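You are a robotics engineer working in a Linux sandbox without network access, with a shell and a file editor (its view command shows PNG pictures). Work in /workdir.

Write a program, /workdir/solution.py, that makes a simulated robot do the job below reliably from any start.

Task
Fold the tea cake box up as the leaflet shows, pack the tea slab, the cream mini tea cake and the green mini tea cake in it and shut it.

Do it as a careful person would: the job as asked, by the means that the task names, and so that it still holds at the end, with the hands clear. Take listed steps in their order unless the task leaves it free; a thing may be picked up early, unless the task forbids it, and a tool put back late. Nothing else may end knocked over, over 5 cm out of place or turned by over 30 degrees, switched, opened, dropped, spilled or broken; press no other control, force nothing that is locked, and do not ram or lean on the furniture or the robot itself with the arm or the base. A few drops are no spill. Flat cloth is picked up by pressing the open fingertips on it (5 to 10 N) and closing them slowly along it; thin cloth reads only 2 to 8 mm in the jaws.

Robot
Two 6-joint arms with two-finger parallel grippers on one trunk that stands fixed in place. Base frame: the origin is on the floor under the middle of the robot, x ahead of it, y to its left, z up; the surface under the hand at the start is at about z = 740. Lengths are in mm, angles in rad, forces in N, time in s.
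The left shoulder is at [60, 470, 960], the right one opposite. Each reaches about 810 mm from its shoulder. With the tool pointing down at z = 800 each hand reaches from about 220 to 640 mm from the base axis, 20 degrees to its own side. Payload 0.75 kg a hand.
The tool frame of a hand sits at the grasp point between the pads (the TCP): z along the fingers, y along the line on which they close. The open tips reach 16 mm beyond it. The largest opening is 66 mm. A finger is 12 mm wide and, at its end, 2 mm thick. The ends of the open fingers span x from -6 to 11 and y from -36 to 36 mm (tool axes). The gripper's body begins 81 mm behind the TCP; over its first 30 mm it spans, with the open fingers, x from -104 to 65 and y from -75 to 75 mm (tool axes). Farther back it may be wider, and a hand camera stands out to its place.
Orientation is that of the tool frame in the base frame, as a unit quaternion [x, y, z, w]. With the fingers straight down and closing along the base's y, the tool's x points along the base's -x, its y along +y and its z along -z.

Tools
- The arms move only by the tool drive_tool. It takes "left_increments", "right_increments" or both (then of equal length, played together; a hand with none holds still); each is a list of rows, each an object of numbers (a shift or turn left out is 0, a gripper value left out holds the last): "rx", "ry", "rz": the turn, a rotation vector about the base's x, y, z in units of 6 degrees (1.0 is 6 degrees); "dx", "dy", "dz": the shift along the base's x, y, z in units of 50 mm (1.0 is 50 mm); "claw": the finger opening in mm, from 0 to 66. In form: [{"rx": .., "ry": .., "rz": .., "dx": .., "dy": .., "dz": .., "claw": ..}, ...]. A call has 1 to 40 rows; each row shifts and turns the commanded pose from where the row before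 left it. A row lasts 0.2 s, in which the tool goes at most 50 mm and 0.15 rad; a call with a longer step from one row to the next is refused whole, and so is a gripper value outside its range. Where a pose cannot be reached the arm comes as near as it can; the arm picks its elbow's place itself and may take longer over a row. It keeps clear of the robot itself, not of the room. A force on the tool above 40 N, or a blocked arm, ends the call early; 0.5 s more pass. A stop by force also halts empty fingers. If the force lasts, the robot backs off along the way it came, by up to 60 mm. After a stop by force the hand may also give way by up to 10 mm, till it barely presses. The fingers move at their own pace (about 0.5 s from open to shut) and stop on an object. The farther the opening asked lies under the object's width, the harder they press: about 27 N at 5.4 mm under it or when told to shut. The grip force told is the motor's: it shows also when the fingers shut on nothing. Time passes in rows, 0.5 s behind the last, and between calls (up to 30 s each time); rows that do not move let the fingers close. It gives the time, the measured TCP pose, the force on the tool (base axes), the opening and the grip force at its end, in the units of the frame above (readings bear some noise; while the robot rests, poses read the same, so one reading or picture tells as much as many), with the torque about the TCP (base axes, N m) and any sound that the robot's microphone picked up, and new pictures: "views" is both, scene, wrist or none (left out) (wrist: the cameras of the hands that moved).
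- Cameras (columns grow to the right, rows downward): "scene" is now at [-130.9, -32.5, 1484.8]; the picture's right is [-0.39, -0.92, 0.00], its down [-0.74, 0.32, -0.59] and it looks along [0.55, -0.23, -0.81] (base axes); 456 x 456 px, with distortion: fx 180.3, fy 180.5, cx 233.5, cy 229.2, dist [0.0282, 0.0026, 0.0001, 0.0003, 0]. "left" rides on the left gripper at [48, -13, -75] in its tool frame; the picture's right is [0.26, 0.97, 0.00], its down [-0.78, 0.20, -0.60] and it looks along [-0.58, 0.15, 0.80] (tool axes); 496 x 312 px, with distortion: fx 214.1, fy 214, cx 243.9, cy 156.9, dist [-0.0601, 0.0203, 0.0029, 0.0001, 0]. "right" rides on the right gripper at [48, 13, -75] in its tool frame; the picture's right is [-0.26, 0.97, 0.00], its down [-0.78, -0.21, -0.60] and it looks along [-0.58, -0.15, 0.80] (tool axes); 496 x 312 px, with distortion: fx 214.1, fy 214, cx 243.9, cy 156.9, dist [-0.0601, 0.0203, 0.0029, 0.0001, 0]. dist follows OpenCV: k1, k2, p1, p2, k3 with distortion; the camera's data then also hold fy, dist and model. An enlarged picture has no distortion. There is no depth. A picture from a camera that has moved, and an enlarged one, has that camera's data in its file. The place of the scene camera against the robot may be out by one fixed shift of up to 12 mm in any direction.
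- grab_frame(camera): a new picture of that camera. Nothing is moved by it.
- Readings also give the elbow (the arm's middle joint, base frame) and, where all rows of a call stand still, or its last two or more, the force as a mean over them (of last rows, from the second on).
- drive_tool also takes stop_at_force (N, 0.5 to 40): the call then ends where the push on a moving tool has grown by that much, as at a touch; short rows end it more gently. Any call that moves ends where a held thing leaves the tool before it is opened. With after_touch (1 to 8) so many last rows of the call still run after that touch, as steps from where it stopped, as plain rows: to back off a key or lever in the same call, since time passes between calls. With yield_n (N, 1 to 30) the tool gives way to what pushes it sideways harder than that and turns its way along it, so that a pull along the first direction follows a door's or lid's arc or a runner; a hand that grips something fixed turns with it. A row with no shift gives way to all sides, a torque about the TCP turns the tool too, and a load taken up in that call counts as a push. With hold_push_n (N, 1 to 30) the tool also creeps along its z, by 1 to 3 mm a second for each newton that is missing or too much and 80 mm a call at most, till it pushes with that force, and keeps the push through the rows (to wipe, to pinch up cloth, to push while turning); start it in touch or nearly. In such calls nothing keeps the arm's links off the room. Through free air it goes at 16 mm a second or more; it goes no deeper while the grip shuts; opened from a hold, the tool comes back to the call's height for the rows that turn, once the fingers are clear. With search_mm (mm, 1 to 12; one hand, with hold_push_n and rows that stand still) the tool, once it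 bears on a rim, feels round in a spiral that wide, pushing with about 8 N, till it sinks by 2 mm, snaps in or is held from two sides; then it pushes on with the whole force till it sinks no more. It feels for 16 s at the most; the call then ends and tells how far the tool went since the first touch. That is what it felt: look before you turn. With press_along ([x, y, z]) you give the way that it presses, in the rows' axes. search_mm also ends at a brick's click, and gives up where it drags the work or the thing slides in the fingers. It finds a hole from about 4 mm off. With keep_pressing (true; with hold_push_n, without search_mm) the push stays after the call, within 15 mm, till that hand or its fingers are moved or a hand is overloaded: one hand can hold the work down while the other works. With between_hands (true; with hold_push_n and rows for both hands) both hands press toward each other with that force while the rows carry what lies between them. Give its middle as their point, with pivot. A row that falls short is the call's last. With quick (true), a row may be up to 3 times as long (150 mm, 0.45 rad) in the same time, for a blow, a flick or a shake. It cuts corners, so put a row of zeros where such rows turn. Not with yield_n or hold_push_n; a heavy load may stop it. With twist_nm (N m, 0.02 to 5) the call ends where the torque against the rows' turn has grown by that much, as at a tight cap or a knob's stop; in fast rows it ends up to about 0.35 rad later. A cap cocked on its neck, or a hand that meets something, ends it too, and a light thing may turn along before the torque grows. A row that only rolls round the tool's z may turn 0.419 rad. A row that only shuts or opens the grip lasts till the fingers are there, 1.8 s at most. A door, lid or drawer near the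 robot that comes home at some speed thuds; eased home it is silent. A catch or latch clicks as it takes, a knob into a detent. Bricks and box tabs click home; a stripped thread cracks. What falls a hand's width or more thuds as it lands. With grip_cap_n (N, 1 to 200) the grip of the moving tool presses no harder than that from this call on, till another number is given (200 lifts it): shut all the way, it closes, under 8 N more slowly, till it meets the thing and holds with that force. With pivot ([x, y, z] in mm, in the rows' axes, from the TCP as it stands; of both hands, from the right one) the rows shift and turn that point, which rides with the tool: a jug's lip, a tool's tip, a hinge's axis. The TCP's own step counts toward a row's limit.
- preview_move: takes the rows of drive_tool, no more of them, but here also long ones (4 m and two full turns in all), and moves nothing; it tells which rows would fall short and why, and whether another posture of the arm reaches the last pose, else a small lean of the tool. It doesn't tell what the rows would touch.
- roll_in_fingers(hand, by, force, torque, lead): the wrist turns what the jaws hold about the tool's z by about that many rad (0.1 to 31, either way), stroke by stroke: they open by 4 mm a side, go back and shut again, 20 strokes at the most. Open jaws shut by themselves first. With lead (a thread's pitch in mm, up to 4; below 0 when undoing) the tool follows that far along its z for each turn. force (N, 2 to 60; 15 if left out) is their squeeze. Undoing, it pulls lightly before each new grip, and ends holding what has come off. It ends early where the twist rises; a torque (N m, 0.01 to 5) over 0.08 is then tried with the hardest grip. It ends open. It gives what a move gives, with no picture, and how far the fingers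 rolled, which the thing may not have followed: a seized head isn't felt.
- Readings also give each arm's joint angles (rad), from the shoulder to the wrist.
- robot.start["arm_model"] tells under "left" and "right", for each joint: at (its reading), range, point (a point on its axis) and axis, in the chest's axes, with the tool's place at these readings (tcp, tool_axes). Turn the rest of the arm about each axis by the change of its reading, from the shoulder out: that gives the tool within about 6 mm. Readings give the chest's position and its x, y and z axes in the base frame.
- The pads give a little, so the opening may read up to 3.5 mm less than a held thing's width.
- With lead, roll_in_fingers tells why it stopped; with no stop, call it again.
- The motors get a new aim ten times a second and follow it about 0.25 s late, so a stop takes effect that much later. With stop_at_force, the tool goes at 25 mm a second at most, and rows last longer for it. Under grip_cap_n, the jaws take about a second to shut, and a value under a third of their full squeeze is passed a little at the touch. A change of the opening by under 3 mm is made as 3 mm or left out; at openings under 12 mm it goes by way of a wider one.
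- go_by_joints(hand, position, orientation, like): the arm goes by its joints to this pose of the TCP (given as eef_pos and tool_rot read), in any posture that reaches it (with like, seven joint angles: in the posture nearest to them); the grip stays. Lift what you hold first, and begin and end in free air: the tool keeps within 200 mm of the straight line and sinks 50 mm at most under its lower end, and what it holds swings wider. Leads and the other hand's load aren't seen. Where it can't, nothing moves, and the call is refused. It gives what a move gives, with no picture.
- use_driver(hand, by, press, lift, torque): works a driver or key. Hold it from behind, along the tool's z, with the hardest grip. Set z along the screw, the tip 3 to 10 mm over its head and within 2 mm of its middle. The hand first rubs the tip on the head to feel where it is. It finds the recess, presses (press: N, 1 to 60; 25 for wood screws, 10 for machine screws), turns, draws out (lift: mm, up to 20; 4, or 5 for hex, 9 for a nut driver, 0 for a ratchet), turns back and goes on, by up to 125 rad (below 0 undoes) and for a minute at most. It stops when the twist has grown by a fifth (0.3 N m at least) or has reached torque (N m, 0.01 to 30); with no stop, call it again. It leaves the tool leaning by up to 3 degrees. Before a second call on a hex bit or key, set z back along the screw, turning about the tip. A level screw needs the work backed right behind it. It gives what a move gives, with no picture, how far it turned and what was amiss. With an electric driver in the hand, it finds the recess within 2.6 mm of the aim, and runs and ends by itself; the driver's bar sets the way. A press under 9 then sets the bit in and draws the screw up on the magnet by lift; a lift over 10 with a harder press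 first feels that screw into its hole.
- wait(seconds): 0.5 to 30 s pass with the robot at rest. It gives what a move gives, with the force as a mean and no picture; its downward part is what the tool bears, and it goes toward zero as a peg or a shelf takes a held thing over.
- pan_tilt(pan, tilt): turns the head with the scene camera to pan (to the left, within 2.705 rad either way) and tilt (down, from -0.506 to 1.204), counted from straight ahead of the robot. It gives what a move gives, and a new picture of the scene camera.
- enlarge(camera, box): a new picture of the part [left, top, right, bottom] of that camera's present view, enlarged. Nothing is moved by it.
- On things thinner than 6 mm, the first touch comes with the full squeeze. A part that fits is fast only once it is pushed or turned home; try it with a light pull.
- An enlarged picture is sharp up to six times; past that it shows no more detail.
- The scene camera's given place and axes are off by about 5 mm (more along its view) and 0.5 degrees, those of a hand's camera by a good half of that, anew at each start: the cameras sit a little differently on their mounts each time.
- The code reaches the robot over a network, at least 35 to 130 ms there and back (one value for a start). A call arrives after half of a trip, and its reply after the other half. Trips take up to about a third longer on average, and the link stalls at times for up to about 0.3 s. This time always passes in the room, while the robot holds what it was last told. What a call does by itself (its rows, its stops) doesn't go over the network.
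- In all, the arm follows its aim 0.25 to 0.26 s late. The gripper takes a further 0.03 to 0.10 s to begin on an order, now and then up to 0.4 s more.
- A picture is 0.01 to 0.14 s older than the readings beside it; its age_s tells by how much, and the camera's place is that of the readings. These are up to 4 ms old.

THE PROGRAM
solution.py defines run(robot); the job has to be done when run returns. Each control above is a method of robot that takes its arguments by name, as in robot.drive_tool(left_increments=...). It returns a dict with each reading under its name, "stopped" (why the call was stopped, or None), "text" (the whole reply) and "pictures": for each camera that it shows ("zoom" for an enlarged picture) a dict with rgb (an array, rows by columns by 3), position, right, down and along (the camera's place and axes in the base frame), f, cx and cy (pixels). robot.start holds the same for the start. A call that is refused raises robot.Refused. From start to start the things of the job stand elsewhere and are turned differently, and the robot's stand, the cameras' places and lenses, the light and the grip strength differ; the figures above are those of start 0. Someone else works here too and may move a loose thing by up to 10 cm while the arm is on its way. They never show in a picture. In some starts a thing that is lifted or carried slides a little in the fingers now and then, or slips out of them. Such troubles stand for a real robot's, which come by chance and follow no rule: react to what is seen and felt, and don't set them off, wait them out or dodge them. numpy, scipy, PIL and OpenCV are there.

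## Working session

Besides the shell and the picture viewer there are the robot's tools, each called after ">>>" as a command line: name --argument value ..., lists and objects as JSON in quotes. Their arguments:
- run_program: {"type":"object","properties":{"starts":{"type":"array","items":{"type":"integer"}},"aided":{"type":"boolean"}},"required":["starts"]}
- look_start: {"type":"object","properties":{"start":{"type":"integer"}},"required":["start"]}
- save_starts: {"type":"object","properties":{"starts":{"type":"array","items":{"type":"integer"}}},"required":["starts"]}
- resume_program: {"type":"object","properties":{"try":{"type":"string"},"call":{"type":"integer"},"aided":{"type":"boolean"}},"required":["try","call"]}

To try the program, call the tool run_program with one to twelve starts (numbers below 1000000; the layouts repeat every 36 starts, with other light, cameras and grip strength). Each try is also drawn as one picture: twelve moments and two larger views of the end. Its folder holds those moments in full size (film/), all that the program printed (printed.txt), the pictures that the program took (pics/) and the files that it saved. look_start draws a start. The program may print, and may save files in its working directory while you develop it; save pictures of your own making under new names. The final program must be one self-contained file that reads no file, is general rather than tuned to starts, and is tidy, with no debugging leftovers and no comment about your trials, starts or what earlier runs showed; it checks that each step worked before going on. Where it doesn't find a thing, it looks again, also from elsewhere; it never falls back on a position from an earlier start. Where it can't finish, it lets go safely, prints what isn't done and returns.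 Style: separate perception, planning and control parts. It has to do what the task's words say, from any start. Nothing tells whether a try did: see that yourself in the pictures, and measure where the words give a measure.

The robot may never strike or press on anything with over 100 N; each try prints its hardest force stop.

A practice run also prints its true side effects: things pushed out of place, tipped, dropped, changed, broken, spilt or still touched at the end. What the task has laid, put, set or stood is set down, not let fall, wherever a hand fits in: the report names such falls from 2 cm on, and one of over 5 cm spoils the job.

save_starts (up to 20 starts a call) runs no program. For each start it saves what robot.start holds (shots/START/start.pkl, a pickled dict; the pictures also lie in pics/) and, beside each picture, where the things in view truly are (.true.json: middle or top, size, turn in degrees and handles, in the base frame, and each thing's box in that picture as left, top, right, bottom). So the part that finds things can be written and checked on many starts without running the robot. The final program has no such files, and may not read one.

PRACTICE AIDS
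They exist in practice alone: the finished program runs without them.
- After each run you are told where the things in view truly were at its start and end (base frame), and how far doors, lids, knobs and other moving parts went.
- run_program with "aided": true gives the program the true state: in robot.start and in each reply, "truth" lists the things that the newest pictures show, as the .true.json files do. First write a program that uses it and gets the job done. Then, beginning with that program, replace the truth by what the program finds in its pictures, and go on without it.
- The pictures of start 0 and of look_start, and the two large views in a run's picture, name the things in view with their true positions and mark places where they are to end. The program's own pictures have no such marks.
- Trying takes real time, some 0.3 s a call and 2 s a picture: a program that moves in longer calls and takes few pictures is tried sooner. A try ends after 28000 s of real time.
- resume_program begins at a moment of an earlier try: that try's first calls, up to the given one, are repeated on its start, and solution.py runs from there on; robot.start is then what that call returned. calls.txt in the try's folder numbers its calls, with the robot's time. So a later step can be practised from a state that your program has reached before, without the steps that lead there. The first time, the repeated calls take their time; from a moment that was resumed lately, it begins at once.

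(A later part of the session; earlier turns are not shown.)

```bash
cd /workdir && wc -l src/*.py && cat src/a_geometry.py && cat src/d_control.py
```

```text
  291 src/a_geometry.py
  408 src/b_perception.py
  216 src/c_planning.py
  195 src/d_control.py
  408 src/d_moves.py
  279 src/e_job.py
 1797 total
"""Fold the tea cake box, pack the tea slab and the two mini tea cakes in it, and shut it.

Lengths are in mm and forces in N. Joint angles are in rad; bearings, leans and folds are in degrees.
The file has five parts: geometry, perception, planning, control, and the job itself.
"""
import copy
import itertools
import re
from collections import namedtuple

import cv2
import numpy as np
from scipy.ndimage import map_coordinates
from scipy.spatial.transform import Rotation

# ---------------------------------------------------------------------------------------------------------------------
# Geometry: the arms, the box and the tea
# ---------------------------------------------------------------------------------------------------------------------

X, Y, Z = np.eye(3)
NONE = np.zeros(3)
TABLE = 740.0
CARD = 2.8
SIDES = {'left': 1, 'right': -1}
ENDS = {'far': 1, 'near': -1}
TIP, HEEL, PADS = np.array([(3, 0, 16), (-1.5, 0, 16), (3, 0, 14)])  # points of the fingers' end, in the tool frame


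class Trouble(Exception):
    """A step did not go as planned."""


def vec(*values):
    return np.array(values, float)


def unit(v):
    return np.asarray(v, float) / (np.linalg.norm(v, axis=-1, keepdims=True) + 1e-9)


def sind(degrees):
    return np.sin(np.radians(degrees))


def cosd(degrees):
    return np.cos(np.radians(degrees))


def wrapped(degrees, period=360):
    return (degrees + period / 2) % period - period / 2


def turn(axis, angle):
    """Rotation matrix for `angle` (rad) about a unit axis."""
    return from_rotvec(np.multiply(axis, angle))


def turnd(axis, degrees):
    return turn(axis, np.radians(degrees))


def rotvec(matrix):
    return Rotation.from_matrix(matrix).as_rotvec()


def from_rotvec(vector):
    return cv2.Rodrigues(np.array(vector, float))[0]


def attitude(facing, heading=0.0, lean=0.0):
    """Tool axes with the hand's camera block toward the bearing `facing` and the fingers
    leaning by `lean` from straight down toward the bearing `heading`."""
    return turnd(vec(sind(heading), -cosd(heading), 0), lean) @ turnd(Z, facing) @ np.diag([-1.0, 1.0, -1.0])


class Arm:
    """Kinematics of one six-joint arm.

    `errors` are six joint offsets, then a shift and a turn of the whole arm about its shoulder:
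    what lies between the pose that the motors tell and the pose that the hand truly has.
    """

    LIMITS = np.array([[-3.054, 3.054], [-1.815, 1.221], [0.035, 3.106],
                       [-3.054, 3.054], [-1.832, 2.199], [-3.054, 3.054]])
    UPPER, CROOK, FORE, HAND = 300.0, 59.55, 300.0, 199.7
    EXACT = np.zeros(12)

    def __init__(self, side):
        self.side = side
        self.shoulder = vec(60, 470 * side, 960)
        elbow = self.shoulder + vec(self.CROOK, 0, self.UPPER)
        wrist = elbow + self.FORE * Z
        self.points = np.array([self.shoulder, self.shoulder, elbow, wrist, wrist, wrist])
        self.axes = np.array([-side * Z, Y, Y, -side * Z, Y, -side * Z])
        self.tcp = wrist + self.HAND * Z

    def chain(self, q):
        """TCP position, tool axes, and each joint's point and axis."""
        rot, shift, points, axes = np.eye(3), NONE, [], []
        for point, axis, angle in zip(self.points, self.axes, q):
            points.append(rot @ point + shift)
            axes.append(rot @ axis)
            step = turn(axis, angle)
            rot, shift = rot @ step, shift + rot @ (point - step @ point)
        return rot @ self.tcp + shift, rot, np.array(points), np.array(axes)

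    def forward(self, q, errors=EXACT):
        position, rot = self.chain(q + errors[:6])[:2]
        tilt = from_rotvec(errors[9:12])
        return self.shoulder + errors[6:9] + tilt @ (position - self.shoulder), tilt @ rot

    def inverse(self, position, rot, near=None, errors=EXACT):
        """Joint angles for a pose, and the room (rad) that is left to the nearest joint limit."""
        tilt = from_rotvec(errors[9:12])
        rot = tilt.T @ rot
        wrist = tilt.T @ (position - self.shoulder - errors[6:9]) - rot[:, 2] * self.HAND
        upper, crook = np.hypot(self.CROOK, self.UPPER), np.arctan2(self.CROOK, self.UPPER)
        bend = np.arccos(np.clip((wrist @ wrist - upper ** 2 - self.FORE ** 2) / (2 * upper * self.FORE), -1, 1))
        waist = -self.side * np.arctan2(wrist[1], wrist[0])
        lift = (np.arctan2(np.hypot(*wrist[:2]), wrist[2]) - crook
                - np.arctan2(self.FORE * np.sin(bend), upper + self.FORE * np.cos(bend)))
        m = (turn(self.axes[0], waist) @ turn(Y, lift + bend + crook)).T @ rot
        q = vec(waist, lift, bend + crook, -self.side * np.arctan2(m[1, 2], m[0, 2]),
                np.arccos(np.clip(m[2, 2], -1, 1)), -self.side * np.arctan2(m[2, 1], -m[2, 0]))
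        flipped = wrapped(q * vec(1, 1, 1, 1, -1, 1) + np.pi * vec(0, 0, 0, 1, 0, 1), 2 * np.pi)
        if near is not None and abs(flipped - near).sum() < abs(q - near).sum():
            q = flipped
        q = q - errors[:6]
        return q, min((q - self.LIMITS[:, 0]).min(), (self.LIMITS[:, 1] - q).min(), (bend - 0.15) / 2)

    def torques(self, q, force, point):
        """Joint torques (N m) that make the tool push with `force` at `point`."""
        points, axes = self.chain(q)[2:]
        return np.cross(axes, point - points) @ force / 1000

    def sag(self, q):
        """How far the arm's weight bends the joints past their aim."""
        upper = (self.CROOK * np.cos(q[1]) + self.UPPER * np.sin(q[1])) / self.FORE
        fore = np.sin(q[1] + q[2])
        return vec(0, 21.4 * upper + 7.9 * fore, 11.8 * fore, 0, 0, 0) / 1000


def hand_blocks(side, opening):
    """The room that a hand takes up, in its tool frame: rail, camera block, wrist, small camera and fingers."""
    blocks = [(-20, 30, -75, 75, -104, -75), (-116, -38, -22, 22, -138, -93), (-40, 36, -36, 36, -225, -104),
              (36, 64, -13 * side - 12, -13 * side + 12, -94, -70)]
    half = opening / 2
    for x0, x1, inner, outer, z0, z1 in ((-4, 9, 0, 6, 6, 16), (-10, 13, 1, 12, -8, 6), (-18, 17, 3, 20, -30, -8),
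                                         (-27, 24, 5, 27, -75, -30)):
        blocks += [(x0, x1, half + inner, half + outer, z0, z1), (x0, x1, -half - outer, -half - inner, z0, z1)]
    return np.reshape(blocks, (-1, 3, 2))


def hand_gap(blocks, position, rot, points):
    """Least distance from a hand with its TCP at this pose to the points; below zero where they are inside it."""
    local = ((points - position) @ rot)[:, None]
    over = np.maximum(blocks[..., 0] - local, local - blocks[..., 1])
    return (np.linalg.norm(np.maximum(over, 0), axis=2) + np.minimum(over.max(2), 0)).min(initial=1e3)


def both_halves(half):
    return half + [(-x, y) for x, y in half[::-1]]


def blank_panels():
    """The flat blank: each panel's parent, a point on its crease, the way it extends, and its outline.
    The origin is the middle of the floor; the front wall lies toward +y and the lid toward -y."""
    panels = {
        'floor': (None, (0, 0), (0, 1), both_halves([(96.5, -66.5), (96.5, 66.5)])),
        'front wall': ('floor', (0, 66.5), (0, 1), both_halves([(97.7, 66.5), (97.7, 117.5)])),
        'wall top': ('front wall', (0, 117.5), (0, 1), both_halves([(94.3, 117.5), (94.3, 123.5)])),
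        'inner wall': ('wall top', (0, 123.5), (0, 1),
                       both_halves([(94.3, 123.5), (91.3, 172), (71, 172), (69.5, 175), (37.5, 175), (36, 172)])),
        'back wall': ('floor', (0, -66.5), (0, -1), both_halves([(97.2, -117), (97.2, -66.5)])),
        'lid': ('back wall', (0, -117), (0, -1), both_halves([(92.7, -240), (92.7, -117)])),
        'flap': ('lid', (0, -240), (0, -1), both_halves([(75.5, -281), (87.5, -240)]))}
    for end, sign in ENDS.items():
        for name, parent, (x, y), (u, v), outline in (
                ('side', 'floor', (96.5, 0), (1, 0), [(96.5, -64), (147, -64), (147, 64), (96.5, 64)]),
                ('front ear', end + ' side', (0, 63), (0, 1),
                 [(100.5, 63), (145.3, 63), (145.3, 104.5), (135.5, 124), (100.5, 124)]),
                ('back ear', end + ' side', (0, -63), (0, -1),
                 [(100.5, -120.5), (135.5, -120.5), (145.3, -101), (145.3, -63), (100.5, -63)]),
                ('wing', 'lid', (92.7, 0), (1, 0),
                 [(92.7, -233), (134.5, -216.5), (134.5, -169), (126, -153.5), (117, -140.5), (109.5, -131.5),
                  (100.3, -125.5), (92.7, -123.5)])):
            outline = [(sign * a, b) for a, b in outline][::sign]
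            panels[f'{end} {name}'] = parent, (sign * x, y), (sign * u, v), outline
    return panels


PANELS = blank_panels()
NAMES = list(PANELS)
SLOTS = [[(x, 58.2), (x, 63), (x + 37, 63), (x + 37, 58.2)] for x in (-72, 35)]
SHEET_MIDDLE = vec(160, 300)


def blank_sheet():
    """The flat blank drawn at two pixels a mm, each panel in the shade of its number."""
    sheet = np.full((1000, 640), -1, np.int16)
    for number, outline in [*enumerate(panel[3] for panel in PANELS.values()), *((-1, slot) for slot in SLOTS)]:
        cv2.fillPoly(sheet, [np.int32((outline + SHEET_MIDDLE) * 2)], number)
    return sheet


class Box:
    """The tea cake box: where it stands on the table (x, y, yaw) and how far each crease is folded."""

    SHEET = blank_sheet()

    def __init__(self, pose, folds):
        self.pose, self.folds = vec(*pose), dict(zip(NAMES, folds))
        self.centre, self.rot = vec(*pose[:2], TABLE), turnd(Z, pose[2])
        frames = {None: (self.rot, self.centre)}
        for name, (parent, crease, way, _) in PANELS.items():
            rot, shift = frames[parent]
            fold, pivot = turnd(vec(way[1], -way[0], 0), self.folds[name]), vec(*crease, CARD / 2)
            frames[name] = rot @ fold, shift + rot @ (pivot - fold @ pivot)
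        self.rots, self.shifts = (np.array([frames[name][k] for name in NAMES]) for k in (0, 1))

    def at(self, *point):
        return self.centre + self.rot @ vec(*point)

    def along(self, *way):
        return self.rot @ vec(*way)

    def local(self, point):
        return (point - self.centre) @ self.rot

    def turned(self, panels, ways):
        return np.einsum('nij,nj->ni', self.rots[panels], ways)

    def placed(self, panels, points):
        """Where points of the flat blank, each on the panel of the given number, are now."""
        return self.turned(panels, points) + self.shifts[panels]

    def depth(self, origin, rays):
        """How far along each ray the card lies, or infinity."""
        depth = np.full(rays.shape[:-1], np.inf)
        for number, (rot, shift) in enumerate(zip(self.rots, self.shifts)):
            start, ways = (origin - shift) @ rot, rays @ rot + 1e-9
            for face in (0, CARD / 2, CARD):
                far = (face - start[2]) / ways[..., 2]
                cell = np.clip((start[:2] + far[..., None] * ways[..., :2] + SHEET_MIDDLE) * 2 + 0.5, 0, (639, 999))
                hit = (self.SHEET[cell[..., 1].astype(int), cell[..., 0].astype(int)] == number) & (far > 0)
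                depth = np.where(hit, np.minimum(depth, far), depth)
        return depth


def dotted(outline, spacing):
    """Points at even steps along a closed outline, and the outline's direction at each."""
    points, ways = [], []
    for a, b in zip(np.array(outline, float), np.roll(outline, -1, 0)):
        count = int(np.linalg.norm(b - a) / spacing + 0.3)
        points += [a + (b - a) * (k + 0.5) / count for k in range(count)]
        ways += [unit(b - a)] * count
    return np.array(points), np.array(ways)


def blank_edges():
    """Points on all edges of the blank: panel number, place, direction, and whether the edge is a cut one."""
    outlines = [*enumerate(panel[3] for panel in PANELS.values()), *((0, slot) for slot in SLOTS)]
    dots = [(number, *dotted(outline, 4)) for number, outline in outlines]
    panels = np.concatenate([[number] * len(points) for number, points, _ in dots])
    points, ways = (np.vstack([dot[k] for dot in dots]) for k in (1, 2))
    beyond = np.int32((points + 1.2 * ways[:, ::-1] * (1, -1) + SHEET_MIDDLE) * 2 + 0.5)
    cut = Box.SHEET[beyond[:, 1], beyond[:, 0]] < 0
    return panels, np.c_[points, [CARD / 2] * len(points)], np.c_[ways, [0] * len(ways)], cut


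EDGE_PANELS, EDGE_POINTS, EDGE_WAYS, EDGE_CUT = blank_edges()


class Tea:
    """A piece of tea, with its pose (x, y, yaw, height of its underside) once it has been found."""

    HEIGHT = 20.5

    def __init__(self, name):
        self.name, self.round, self.pose = name, 'cake' in name, None
        self.width = 56 if self.round else 46
        self.outline = np.array([(28 * cosd(a), 28 * sind(a)) for a in range(0, 360, 15)] if self.round
                                else [(50, -23), (50, 23), (-50, 23), (-50, -23)], float)
        self.corners = np.array([(x, y, z) for z in (0, self.HEIGHT) for x, y in self.outline])
        self.rim = np.array([(x, y, self.HEIGHT) for x, y in dotted(self.outline, 7)[0]])

    @staticmethod
    def placed(pose, points):
        return points @ turnd(Z, pose[2]).T + vec(pose[0], pose[1], pose[3])


# ---------------------------------------------------------------------------------------------------------------------
# Control
# ---------------------------------------------------------------------------------------------------------------------

class Hand:
    """One arm. Turns true poses of a fingertip into drive rows, making up for soft, sticky joints.

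    Moves are queued here and played by the driver. A force is what the tip pushes with: the joints
    are told to go that much beyond the pose.
    """

    JOINTS = [0, 1, 3, 4, 5, 6]
    SLACK = vec(4.9, 12.2, 8.9, 2.9, 3.0, 5.6) / 1000
    STIFFNESS = vec(69, 230, 225, 70, 40, 10)

    def __init__(self, name, reading, belief):
        self.name, self.side, self.belief = name, SIDES[name], belief
        self.arm, self.tip = Arm(self.side), TIP
        self.restart(reading)

    def note(self, reading):
        rot = Rotation.from_quat(reading[self.name + '_tool_rot']).as_matrix()
        near = np.array(reading[self.name + '_joint angles'])[self.JOINTS]
        self.read_q = self.arm.inverse(vec(*reading[self.name + '_eef_pos']), rot, near)[0]
        self.opening = reading[self.name + '_opening']

    def restart(self, reading):
        """Take the measured pose as the commanded one, as the robot does after a stop."""
        self.note(reading)
        self.q, self.drag, self.force, self.path = self.read_q, np.zeros(6), NONE, []
        self.commanded = self.queued = self.read_q - self.arm.sag(self.read_q)

    def pose_at(self, q):
        position, rot = self.arm.forward(q, self.belief[self.name])
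        return position + rot @ self.tip, rot

    def aim(self):
        return self.pose_at(self.q)

    def where(self):
        return self.pose_at(self.read_q)

    def lag(self):
        return self.aim()[0] - self.where()[0]

    def room(self, point, rot):
        return self.arm.inverse(point - rot @ self.tip, rot, None, self.belief[self.name])[1]

    def solve(self, point, rot, near=None):
        q, room = self.arm.inverse(point - rot @ self.tip, rot, near, self.belief[self.name])
        if room < 0.02:
            raise Trouble(f'the {self.name} hand cannot reach {np.round(point)}')
        return q

    def step(self, q, force=None, claw=None):
        """Queue the row that takes the joints to `q`."""
        self.force = self.force if force is None else force
        self.drag = np.clip(self.drag + (q - self.q) / 0.002, -1, 1)
        self.q = q
        command = (q - self.arm.sag(q) + self.SLACK * self.drag
                   + self.arm.torques(q, self.force, self.aim()[0]) / self.STIFFNESS)
        self.path += self.bridge(self.queued, command, claw)
        self.queued = command

    def bridge(self, start, end, claw):
        """Joint commands from `start` to `end`, each within one row's limits."""
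        (p0, r0), (p1, r1) = self.arm.forward(start), self.arm.forward(end)
        parts = int(max(np.linalg.norm(p1 - p0) / 45, np.linalg.norm(rotvec(r1 @ r0.T)) / 0.14)) + 1
        return [(start + (end - start) * (part + 1) / parts, claw) for part in range(parts)]

    def rows(self, count):
        """The next `count` queued commands as increments."""
        rows, (p0, r0) = [], self.arm.forward(self.commanded)
        for command, claw in self.path[:count]:
            p1, r1 = self.arm.forward(command)
            values = np.r_[(p1 - p0) / 50, np.degrees(rotvec(r1 @ r0.T)) / 6]
            rows.append(dict(zip(('dx', 'dy', 'dz', 'rx', 'ry', 'rz'), map(float, values))))
            if claw is not None:
                rows[-1]['claw'] = float(np.clip(claw, 0, 66))
            p0, r0 = p1, r1
        return rows + [{'dx': 0.0}] * (count - len(rows))

    def played(self, count):
        if self.path:
            self.commanded, self.path = self.path[:count][-1][0], self.path[count:]

    def rejoin(self, count):
        """Go on from where a harmless stop after `count` rows has left the hand."""
        self.path = self.path[count:] or [(self.queued, None)]
        self.commanded = self.read_q - self.arm.sag(self.read_q)
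        self.path[:1] = self.bridge(self.commanded, *self.path[0])

    def rebase(self, error):
        """The robot's commanded pose has turned out to lie off by these joint angles."""
        self.commanded = self.queued = self.queued + error

    def to(self, point, rot=None, force=None, claw=None):
        self.step(self.solve(point, self.aim()[1] if rot is None else rot, self.q), force, claw)

    def line(self, point, rot=None, pace=15.0, force=None, claw=None, rows=1):
        """Queue a straight move at `pace` mm a row; the force changes evenly on the way."""
        (p0, r0), f0 = self.aim(), self.force
        f1 = f0 if force is None else force
        spin = NONE if rot is None else rotvec(rot @ r0.T)
        count = max(rows, int(max(np.linalg.norm(point - p0) / pace, np.linalg.norm(spin) / 0.09)) + 1)
        for t in np.arange(1, count + 1) / count:
            self.to(p0 + (point - p0) * t, from_rotvec(spin * t) @ r0, f0 + (f1 - f0) * t, claw)

    def shift(self, by, **how):
        self.line(self.aim()[0] + by, **how)

    def push(self, force, rows=3):
        self.shift(NONE, force=force, rows=rows)

    def jaws(self, opening, rows=4):
        self.shift(NONE, claw=opening, rows=rows)

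    def swing(self, point, rot, claw=None):
        """Queue a move through free air along a straight line in joint space."""
        q0, q1 = self.q, self.solve(point, rot)
        poses = [self.arm.forward(q0 + (q1 - q0) * t) for t in np.linspace(0, 1, 11)]
        count = 2 + int(10 * max(max(np.linalg.norm(a[0] - b[0]) / 35, np.linalg.norm(rotvec(a[1] @ b[1].T)) / 0.125)
                                 for a, b in zip(poses, poses[1:])))
        for t in np.arange(1, count + 1) / count:
            self.step(q0 + (q1 - q0) * t, NONE, claw)

    def trim(self):
        """Queue rows that take out what is left between the planned and the measured joints."""
        q, error = self.q, self.q - self.read_q
        self.q = q - error * (abs(error) > 0.002)
        self.step(q)
        self.step(q)


class Driver:
    """Plays the rows that the hands have queued."""

    def __init__(self, robot, belief):
        self.robot, self.clicks, self.unsure = robot, 0, True
        self.hands = [Hand(name, robot.start, belief) for name in SIDES]

    def go(self, **options):
        while any(hand.path for hand in self.hands):
            count = min(40, max(len(hand.path) for hand in self.hands))
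            rows = {hand.name + '_increments': hand.rows(count) for hand in self.hands if hand.path}
            try:
                reading = self.robot.drive_tool(**rows, **options)
            except self.robot.Refused as refusal:
                self.forget()
                raise Trouble(f'a move was refused ({refusal})') from refusal
            self.clicks += str(reading.get('heard')).count('click')
            stop = reading['stopped'] or ''.join(str(value) for key, value in reading.items() if 'reach' in key)
            self.unsure |= bool(stop)
            for hand in self.hands:
                hand.note(reading)
                if 'held thing left' in stop:
                    hand.rejoin(int(re.search(r'row (\d+)', stop).group(1)) - 1)
                elif stop:
                    hand.restart(reading)
                else:
                    hand.played(count)
            if stop and 'held thing left' not in stop:
                raise Trouble(f'a move was cut short ({stop})')

    def forget(self):
        """Drop what is queued."""
        for hand in self.hands:
            if hand.path:
                hand.q, hand.queued, hand.force, hand.path = hand.read_q, hand.commanded, NONE, []

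    def settle(self, hand):
        """Bring a hand to rest on its aim in free air."""
        self.go()
        hand.trim()
        self.go()
        if np.linalg.norm(hand.lag()) > 2:
            hand.rebase(np.clip(hand.read_q - hand.q, -0.015, 0.015))
            hand.trim()
            self.go()

    def zero(self):
        """Find where the robot's commanded poses lie, by a small slow move there and back in free air."""
        errors = []
        for sign in (1, -1):
            for hand in self.hands:
                q = hand.q
                for t in (3, 6, 5, 4, 3, 2, 1, 0):
                    hand.step(q + sign * t * vec(1, 1, -1, 1, 1, -1) * 0.006)
            self.go()
            errors.append([hand.read_q - hand.q for hand in self.hands])
        for hand, error in zip(self.hands, np.mean(errors, 0)):
            hand.rebase(error)
        self.unsure = False
```

```bash
cd /workdir && cat src/b_perception.py
```

```text
# ---------------------------------------------------------------------------------------------------------------------
# Perception
# ---------------------------------------------------------------------------------------------------------------------

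class Camera:
    """Where a picture was taken from, and through what lens."""

    def __init__(self, picture):
        self.size = vec(*picture['rgb'].shape[1::-1])
        self.position = vec(*picture['position'])
        self.axes = Rotation.from_matrix(np.transpose([picture[key] for key in ('right', 'down', 'along')])).as_matrix()
        self.focal = vec(picture['f'], picture.get('fy') or picture['f'])
        self.middle = vec(picture['cx'], picture['cy'])
        self.dist = np.zeros(5) if picture.get('dist') is None else vec(*picture['dist'])

    def carried(self, old, new):
        """The camera after the frame that it rides on has gone from the pose `old` to `new`."""
        other, rot = copy.copy(self), new[1] @ old[1].T
        other.position, other.axes = new[0] + rot @ (self.position - old[0]), rot @ self.axes
        return other

    def nudged(self, errors, pivot):
        return self.carried((pivot, np.eye(3)), (pivot + errors[:3], from_rotvec(errors[3:])))

    def project(self, points):
        local = (points - self.position) @ self.axes
        x, y = np.moveaxis(local[..., :2] / np.maximum(local[..., 2:], 5), -1, 0)
        k1, k2, p1, p2, k3 = self.dist
        r2 = np.minimum(x * x + y * y, 3)
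        scale = 1 + r2 * (k1 + r2 * (k2 + r2 * k3))
        bent = np.stack([x * scale + 2 * p1 * x * y + p2 * (r2 + 2 * x * x),
                         y * scale + 2 * p2 * x * y + p1 * (r2 + 2 * y * y)], -1)
        return np.clip(bent * self.focal + self.middle, -1e4, 1e4)

    def rays(self, pixels):
        bent = (pixels - self.middle) / self.focal
        flat = cv2.undistortPoints(bent.reshape(-1, 1, 2), np.eye(3), self.dist).reshape(bent.shape)
        return unit(np.concatenate([flat, np.ones_like(flat[..., :1])], -1)) @ self.axes.T


def sample(image, pixels, outside=0.0):
    return map_coordinates(image, [pixels[..., 1], pixels[..., 0]], order=1, cval=outside)


def square(size):
    return np.ones((size, size), np.uint8)


class Picture:
    """A picture taken apart into hues that shadows leave alone, the dashed cut edges of the card,
    and the places that the black robot hides."""

    def __init__(self, picture):
        self.camera = Camera(picture)
        red, green, blue = cv2.split(cv2.GaussianBlur(np.float32(picture['rgb']), (0, 0), 0.6))
        self.light = red + green + blue
        self.warm = (red - blue) / (red + blue + 40)
        self.green = (2 * green - red - blue) / (2 * green + red + blue + 80)
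        shade = np.log(self.light + 90)
        self.dashes = cv2.GaussianBlur(abs(shade - cv2.medianBlur(shade, 5)), (0, 0), 1.2)
        black = (self.light < 0.42 * np.percentile(self.light, 90)) & (self.warm < 0.16)
        self.hidden = np.float32(cv2.dilate(cv2.morphologyEx(np.uint8(black), cv2.MORPH_OPEN, square(7)), square(7)))

    def shows(self, pixels):
        return sample(self.hidden, pixels, 1.0) < 0.5

    def drop(self, field, pixels, normals):
        return sample(field, pixels - normals) - sample(field, pixels + normals)


class BoxOutline:
    """The edges of the box that a camera can make out: its silhouette, and cut edges that face the camera."""

    def __init__(self, camera, box, panel=None):
        chosen = np.ones_like(EDGE_CUT) if panel is None else EDGE_PANELS == NAMES.index(panel)
        panels, points, ways = EDGE_PANELS[chosen], EDGE_POINTS[chosen], EDGE_WAYS[chosen]
        outward = np.cross(ways, Z)
        places = box.placed(panels, points)
        pixels = camera.project(places)
        along, out, up = (camera.project(box.placed(panels, points + way)) - pixels
                          for way in (ways, outward, Z * CARD / 2))
        normals = unit(along)[:, ::-1] * (1, -1)
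        normals *= np.sign((out * normals).sum(1))[:, None]
        bulge = (up * normals).sum(1)
        brink = pixels + abs(bulge)[:, None] * normals
        inside, free, beyond = np.isinf(box.depth(camera.position, camera.rays(brink + vec(-1.5, 2, 4.5)[:, None, None] * normals)))
        views = places - camera.position
        nearest = box.depth(camera.position, unit(views))
        facing = -(box.turned(panels, outward) * unit(views)).sum(1)
        silhouette = free & beyond & ~inside & (nearest > np.linalg.norm(views, axis=1) - 30)
        rim = (EDGE_CUT[chosen] & ~free & (facing > 0.5) & (abs(bulge) > 0.7) & (places[:, 2] > TABLE + 8)
               & (nearest > np.linalg.norm(views, axis=1) - 4))
        keep = (silhouette | rim) & (np.linalg.norm(along, axis=1) > 0.2)
        points = points + (silhouette * np.sign(bulge))[:, None] * Z * CARD / 2
        self.panels, self.points, self.normals, self.rim = panels[keep], points[keep], normals[keep], rim[keep]

    def pixels(self, camera, box):
        return camera.project(box.placed(self.panels, self.points))

    def strength(self, picture, probes):
        """How much the picture looks like this edge at each probe; 1 is a clear edge."""
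        drop = picture.drop(picture.warm, probes, self.normals[:, None]) / 0.14
        return np.where(self.rim[:, None], sample(picture.dashes, probes) / 0.12, np.maximum(drop, -0.6 * drop))


class TeaOutline:
    """The silhouette of a piece of tea."""

    def __init__(self, tea, camera, pose):
        flat = camera.project(tea.placed(pose, tea.corners))
        hull = cv2.convexHull(np.float32(flat), returnPoints=False).ravel()
        self.points, ways = dotted(tea.corners[hull], 4)
        along = camera.project(tea.placed(pose, self.points + ways)) - self.pixels(camera, pose)
        self.normals = unit(along)[:, ::-1] * (1, -1)

    def pixels(self, camera, pose):
        return camera.project(Tea.placed(pose, self.points))

    def strength(self, picture, probes):
        drops = [picture.drop(hue, probes, 1.5 * self.normals[:, None]) for hue in (picture.warm, picture.green)]
        return np.hypot(*drops) / 0.08


class Fit:
    """Draws a model's outline onto the edges in a picture, starting from a Gaussian guess at the model's values.

    `scene(values)` gives a camera and a thing, and `outline(camera, thing)` the edges that should show.
    """

    def __init__(self, picture, scene, outline, mean, covariance, reaches, free=None, start=None):
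        root, count = np.linalg.cholesky(covariance), len(mean)
        nudges = np.diag(np.sqrt(np.diag(covariance)) / 100)
        away = np.zeros(count) if start is None else start
        for reach in reaches:
            values = mean + root @ away
            edges = outline(*scene(values))
            pixels = edges.pixels(*scene(values))
            slopes = np.zeros((len(pixels), count))
            for k in range(count) if free is None else free:
                slopes[:, k] = ((edges.pixels(*scene(values + nudges[k])) - pixels) * edges.normals).sum(1) / nudges[k, k]
            slopes = slopes @ root
            offsets, found = self.search(picture, edges, pixels, reach)
            change = np.zeros(count)
            for _ in range(5):
                misses = offsets - slopes @ change
                weights = found / (1 + (misses / max(reach / 4, 0.7)) ** 2) / max(reach / 2, 1.5) ** 2
                sureness = slopes.T @ (slopes * weights[:, None]) + np.eye(count)
                change = np.linalg.solve(sureness, slopes.T @ (offsets * weights) - away)
            away = away + change
        self.values, self.covariance = mean + root @ away, root @ np.linalg.inv(sureness) @ root.T
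        self.hits = (found & (abs(misses) < 1.5)).sum()
        self.share = self.hits / max(picture.shows(pixels).sum(), 1)
        self.merit = self.hits * (1 + self.share) - away @ away / 2

    @staticmethod
    def search(picture, edges, pixels, reach):
        """How far along its normal the best edge lies from each point, and whether there is one."""
        steps = np.arange(-reach, reach + 0.1, 0.5)
        probes = pixels[:, None] + steps[:, None] * edges.normals[:, None]
        strengths = edges.strength(picture, probes) * picture.shows(probes)
        best = (np.minimum(strengths, 1) * (1 - 0.4 * abs(steps) / reach) + 0.3 * strengths).argmax(1)
        near = np.clip(best[:, None] + np.arange(-2, 3), 0, len(steps) - 1)
        weights = np.maximum(np.take_along_axis(strengths, near, 1), 1e-3) ** 4
        return (steps[near] * weights).sum(1) / weights.sum(1), weights[:, 2] > 0.35 ** 4


class Belief:
    """What the pictures have shown so far: one Gaussian over the errors of the arms and cameras and the box's state."""

    ARM = [0.012] * 3 + [0.04] * 3 + [4] * 3 + [0.01] * 3 + [3] * 3 + [0.006] * 3
    SPREADS = {'left': ARM, 'right': ARM, 'scene': [9] * 3 + [0.01] * 3, 'shake': [0.4] * 3 + [0.002] * 3,
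               'pose': [10, 10, 4], **{name: [0.01] for name in NAMES}}

    def __init__(self):
        owners = np.array([name for name, spreads in self.SPREADS.items() for _ in spreads])
        self.places = {name: np.flatnonzero(owners == name) for name in self.SPREADS}
        self.values = np.zeros(len(owners))
        self.covariance = np.diag(np.concatenate(list(self.SPREADS.values())) ** 2.0)

    def __getitem__(self, name):
        return self.values[self.places[name]]

    def guess(self, name, values, spreads=None):
        """Replace what is known of one part by a fresh guess."""
        places = self.places[name]
        self.values[places] = values
        self.covariance[places] = self.covariance[:, places] = 0
        self.covariance[places, places] = np.square(self.SPREADS[name] if spreads is None else spreads)

    def loosen(self, name, spreads):
        self.covariance[self.places[name], self.places[name]] += np.square(spreads)

    def box(self, values=None):
        values = self.values if values is None else values
        return Box(values[self.places['pose']], values[-len(NAMES):])

    def camera(self, shot, values=None):
        """The true place of the camera that took a shot."""
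        values = self.values if values is None else values
        camera, errors = shot.picture.camera, values[self.places[shot.source]]
        if shot.source == 'scene':
            camera = camera.nudged(errors, camera.position)
        else:
            told, true = shot.arm.forward(shot.q), shot.arm.forward(shot.q, errors)
            camera = camera.carried(told, true)
            camera = camera.nudged(np.r_[true[1] @ errors[12:15], true[1] @ errors[15:]], camera.position)
        aimed_at = camera.position + camera.axes[:, 2] * (camera.position[2] - TABLE)
        return camera.nudged(values[self.places['shake']], aimed_at)

    def fit(self, shot, reaches, tries=1):
        """The best of some fits of the box's outline to a shot."""
        self.guess('shake', 0)
        loose = [name for name in NAMES if self.covariance[self.places[name], self.places[name]] > 0.01]
        free = np.concatenate([self.places[name] for name in (shot.source, 'shake', 'pose', *loose)])
        chance, fits = np.random.default_rng(0), []
        while len(fits) < tries and sum(fit.share > 0.85 for fit in fits) < 2:
            fits.append(Fit(shot.picture, lambda values: (self.camera(shot, values), self.box(values)), BoxOutline,
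                            self.values, self.covariance, reaches, free,
                            chance.normal(size=len(self.values)) * 0.7 * bool(fits)))
        return max(fits, key=lambda fit: fit.merit)

    def adopt(self, fit):
        self.values, self.covariance = fit.values.copy(), (fit.covariance + fit.covariance.T) / 2
        self.guess('shake', 0)

    def scan(self, shot, panel, angles):
        """Take up the angle at which a panel's own edges match a shot best."""
        camera, values, merits = self.camera(shot), self.values.copy(), []
        for angle in angles:
            values[self.places[panel]] = angle
            box = self.box(values)
            edges = BoxOutline(camera, box, panel)
            pixels = edges.pixels(camera, box)
            probes = pixels[:, None] + np.arange(-1.5, 1.6)[:, None] * edges.normals[:, None]
            merits.append((np.clip(edges.strength(shot.picture, probes).max(1), 0, 1) - 0.4) @ shot.picture.shows(pixels))
        self.guess(panel, angles[np.argmax(merits)], 4)


class Shot:
    """A picture, with the camera that took it and, for a hand's camera, the joint angles of its arm."""

    def __init__(self, picture, source, arm=None, q=None):
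        self.picture, self.source, self.arm, self.q = Picture(picture), source, arm, q


class TopView:
    """A shot laid out on a level plane, as a map of square cells."""

    CELL = 4
    GRID = np.stack(np.meshgrid(np.arange(120, 780, CELL), np.arange(-620, 560, CELL), indexing='ij'), -1)

    def __init__(self, shot, camera, height):
        self.camera, self.points = camera, np.dstack([self.GRID, np.full(self.GRID.shape[:2], TABLE + height)])
        pixels = camera.project(self.points)
        self.shown = shot.picture.shows(pixels)
        warm, green = sample(shot.picture.warm, pixels), sample(shot.picture.green, pixels)
        middle = self.shown & (abs(self.GRID[..., 0] - 420) < 110)
        bare = middle & (warm <= np.percentile(warm[middle], 40))
        self.warm, self.green = warm - np.median(warm[bare]), green - np.median(green[bare])

    def looks_like(self, name):
        if name == 'tea slab':
            return self.green < -0.07
        if name == 'green cake':
            return self.green > 0.06
        low, high = (0.035, 0.17) if name == 'cream cake' else (0.12, 0.36)
        return (self.warm > low) & (self.warm < high) & (abs(self.green) < 0.07)

    def match(self, name, shape, yaws):
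        """Where a shape, centred in its array, best covers what has the hue of `name`: the pose and a mark up to 1."""
        evidence = np.float32(2 * self.looks_like(name) - 1) * self.shown
        shape, best = np.float32(shape), []
        stencil = 2 * shape - cv2.dilate(shape, square(7))
        for yaw in yaws:
            spin = cv2.getRotationMatrix2D((len(shape) // 2,) * 2, float(yaw), 1)
            marks = cv2.filter2D(evidence, -1, cv2.warpAffine(stencil, spin, stencil.shape), borderType=cv2.BORDER_CONSTANT)
            marks = (marks + stencil.clip(max=0).sum()) / shape.sum()
            best.append((marks.max(), *self.GRID[np.unravel_index(marks.argmax(), marks.shape)], yaw))
        mark, *pose = max(best)
        return vec(*pose), mark

    def patch(self, radius):
        """A square of cells about the origin."""
        steps = np.arange(-radius, radius + 1) * self.CELL
        return np.stack(np.meshgrid(steps, steps, 0, indexing='ij'), -1)[:, :, 0]

    def find_box(self, box):
        rays = unit(box.centre + self.patch(78) @ box.rot.T - self.camera.position)
        return self.match('card', np.isfinite(box.depth(self.camera.position, rays)), range(-180, 180, 4))

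    def find_tea(self, tea):
        x, y, _ = np.moveaxis(self.patch(18), -1, 0)
        shape = np.hypot(x, y) < 29 if tea.round else (abs(x) < 51) & (abs(y) < 25)
        return self.match(tea.name, shape, [0] if tea.round else range(-90, 90, 6))

    def not_table(self, box, teas):
        """The cells that are neither bare table nor covered by the things of the job."""
        known = np.isfinite(box.depth(self.camera.position, unit(self.points - self.camera.position)))
        for tea in teas:
            known |= np.linalg.norm(self.GRID - tea.pose[:2], axis=-1) < (40 if tea.round else 62)
        known = cv2.dilate(np.uint8(known), square(5))
        odd = (cv2.GaussianBlur(self.warm, (0, 0), 1) > 0.03) | (~self.shown & (self.GRID[..., 0] < 320))
        return self.GRID[cv2.morphologyEx(np.uint8(odd & (known == 0)), cv2.MORPH_OPEN, square(4)) > 0]


class Eyes:
    """Takes the pictures and keeps the belief and the poses of the tea up to date."""

    GAZES = ((0.0, 0.95), (0.25, 1.1), (-0.25, 0.85))

    def __init__(self, robot, belief):
        self.robot, self.belief = robot, belief
        self.gaze(0)

    def gaze(self, number):
        pan, tilt = self.GAZES[number]
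        self.head = Camera(self.robot.pan_tilt(pan=pan, tilt=tilt)['pictures']['scene'])

    def scene(self, point, radius):
        """An enlarged shot of what lies within `radius` of a point."""
        half = self.head.focal[0] * radius / ((point - self.head.position) @ self.head.axes[:, 2])
        middle = np.clip(self.head.project(point), half + 1, self.head.size - half - 1)
        corners = [int(value) for value in (*middle - half, *middle + half)]
        return Shot(self.robot.enlarge(camera='scene', box=corners)['pictures']['zoom'], 'scene')

    def wrist(self, hand):
        reading = self.robot.grab_frame(camera=hand.name)
        hand.note(reading)
        return Shot(reading['pictures'][hand.name], hand.name, hand.arm, hand.read_q)

    def survey(self, height=0.0):
        shot = self.scene(vec(380, -30, TABLE), 620)
        return TopView(shot, self.belief.camera(shot), height)

    def search(self, name, find):
        """Look over the whole table until `find` succeeds, if need be with the head turned elsewhere."""
        for number in range(len(self.GAZES)):
            if number:
                self.gaze(number)
            found = find()
            if number:
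                self.gaze(0)
            if found:
                return
        raise Trouble(f'the {name} is not to be seen')

    def find_box(self, panels=()):
        def find():
            self.belief.guess('pose', self.survey().find_box(self.belief.box())[0])
            return self.track_box(panels, tries=4)
        self.search('box', find)

    def track_box(self, panels=(), tries=1):
        """Fit the box near where it is believed to be, and measure the folds of `panels` afresh."""
        belief = copy.deepcopy(self.belief)
        belief.loosen('pose', (4, 4, 1.5))
        shut = belief['back wall'] > 60
        shot = self.scene(belief.box().at(0, 0 if shut else -50, 20), 150 if shut else 265)
        fit = belief.fit(shot, (14, 8, 5, 3, 2), tries)
        if panels:
            belief.values = fit.values
            for panel in panels:
                belief.scan(shot, panel, np.arange(-60 if 'ear' in panel else -9, 125, 3))
            fit = belief.fit(shot, (5, 3, 2))
        if fit.share < 0.6 or fit.hits < 60:
            return False
        self.belief.adopt(fit)
        return True

    def sight_box(self, hand, tries=1):
        """Learn from a hand's own camera where that hand truly is against the box."""
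        fit = self.belief.fit(self.wrist(hand), (20, 14, 8, 5, 3, 2) if tries > 1 else (8, 5, 3, 2), tries)
        if fit.share < 0.65 or fit.hits < 40:
            return False
        self.belief.adopt(fit)
        return True

    def find_tea(self, *teas):
        missing = list(teas)

        def find():
            view = self.survey(14)
            for tea in list(missing):
                pose, mark = view.find_tea(tea)
                tea.pose = vec(*pose, TABLE)
                if mark > 0 and self.track_tea(tea, self.scene(vec(*pose[:2], TABLE), 130)):
                    missing.remove(tea)
            return not missing
        self.search(' or the '.join(tea.name for tea in teas), find)

    def refind_tea(self, *teas):
        """Make sure that pieces of tea still lie where they did, and search for those that do not."""
        lost = [tea for tea in teas if not self.track_tea(tea, self.scene(vec(*tea.pose[:2], TABLE), 130))]
        if lost:
            self.find_tea(*lost)

    def track_tea(self, tea, shot, spreads=(5, 5, 5, 1)):
        """Fit a piece of tea near where it is believed to be."""
        camera, chance = self.belief.camera(shot), np.random.default_rng(0)
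        fit = max((Fit(shot.picture, lambda pose: (camera, pose), lambda *scene: TeaOutline(tea, *scene), tea.pose,
                       np.diag(np.square(spreads)), (16, 10, 6, 3, 2), start=chance.normal(size=4) * bool(k))
                   for k in range(6)), key=lambda fit: fit.merit)
        if fit.share < 0.6 or fit.hits < 12:
            return False
        tea.pose = fit.values
        return True
```

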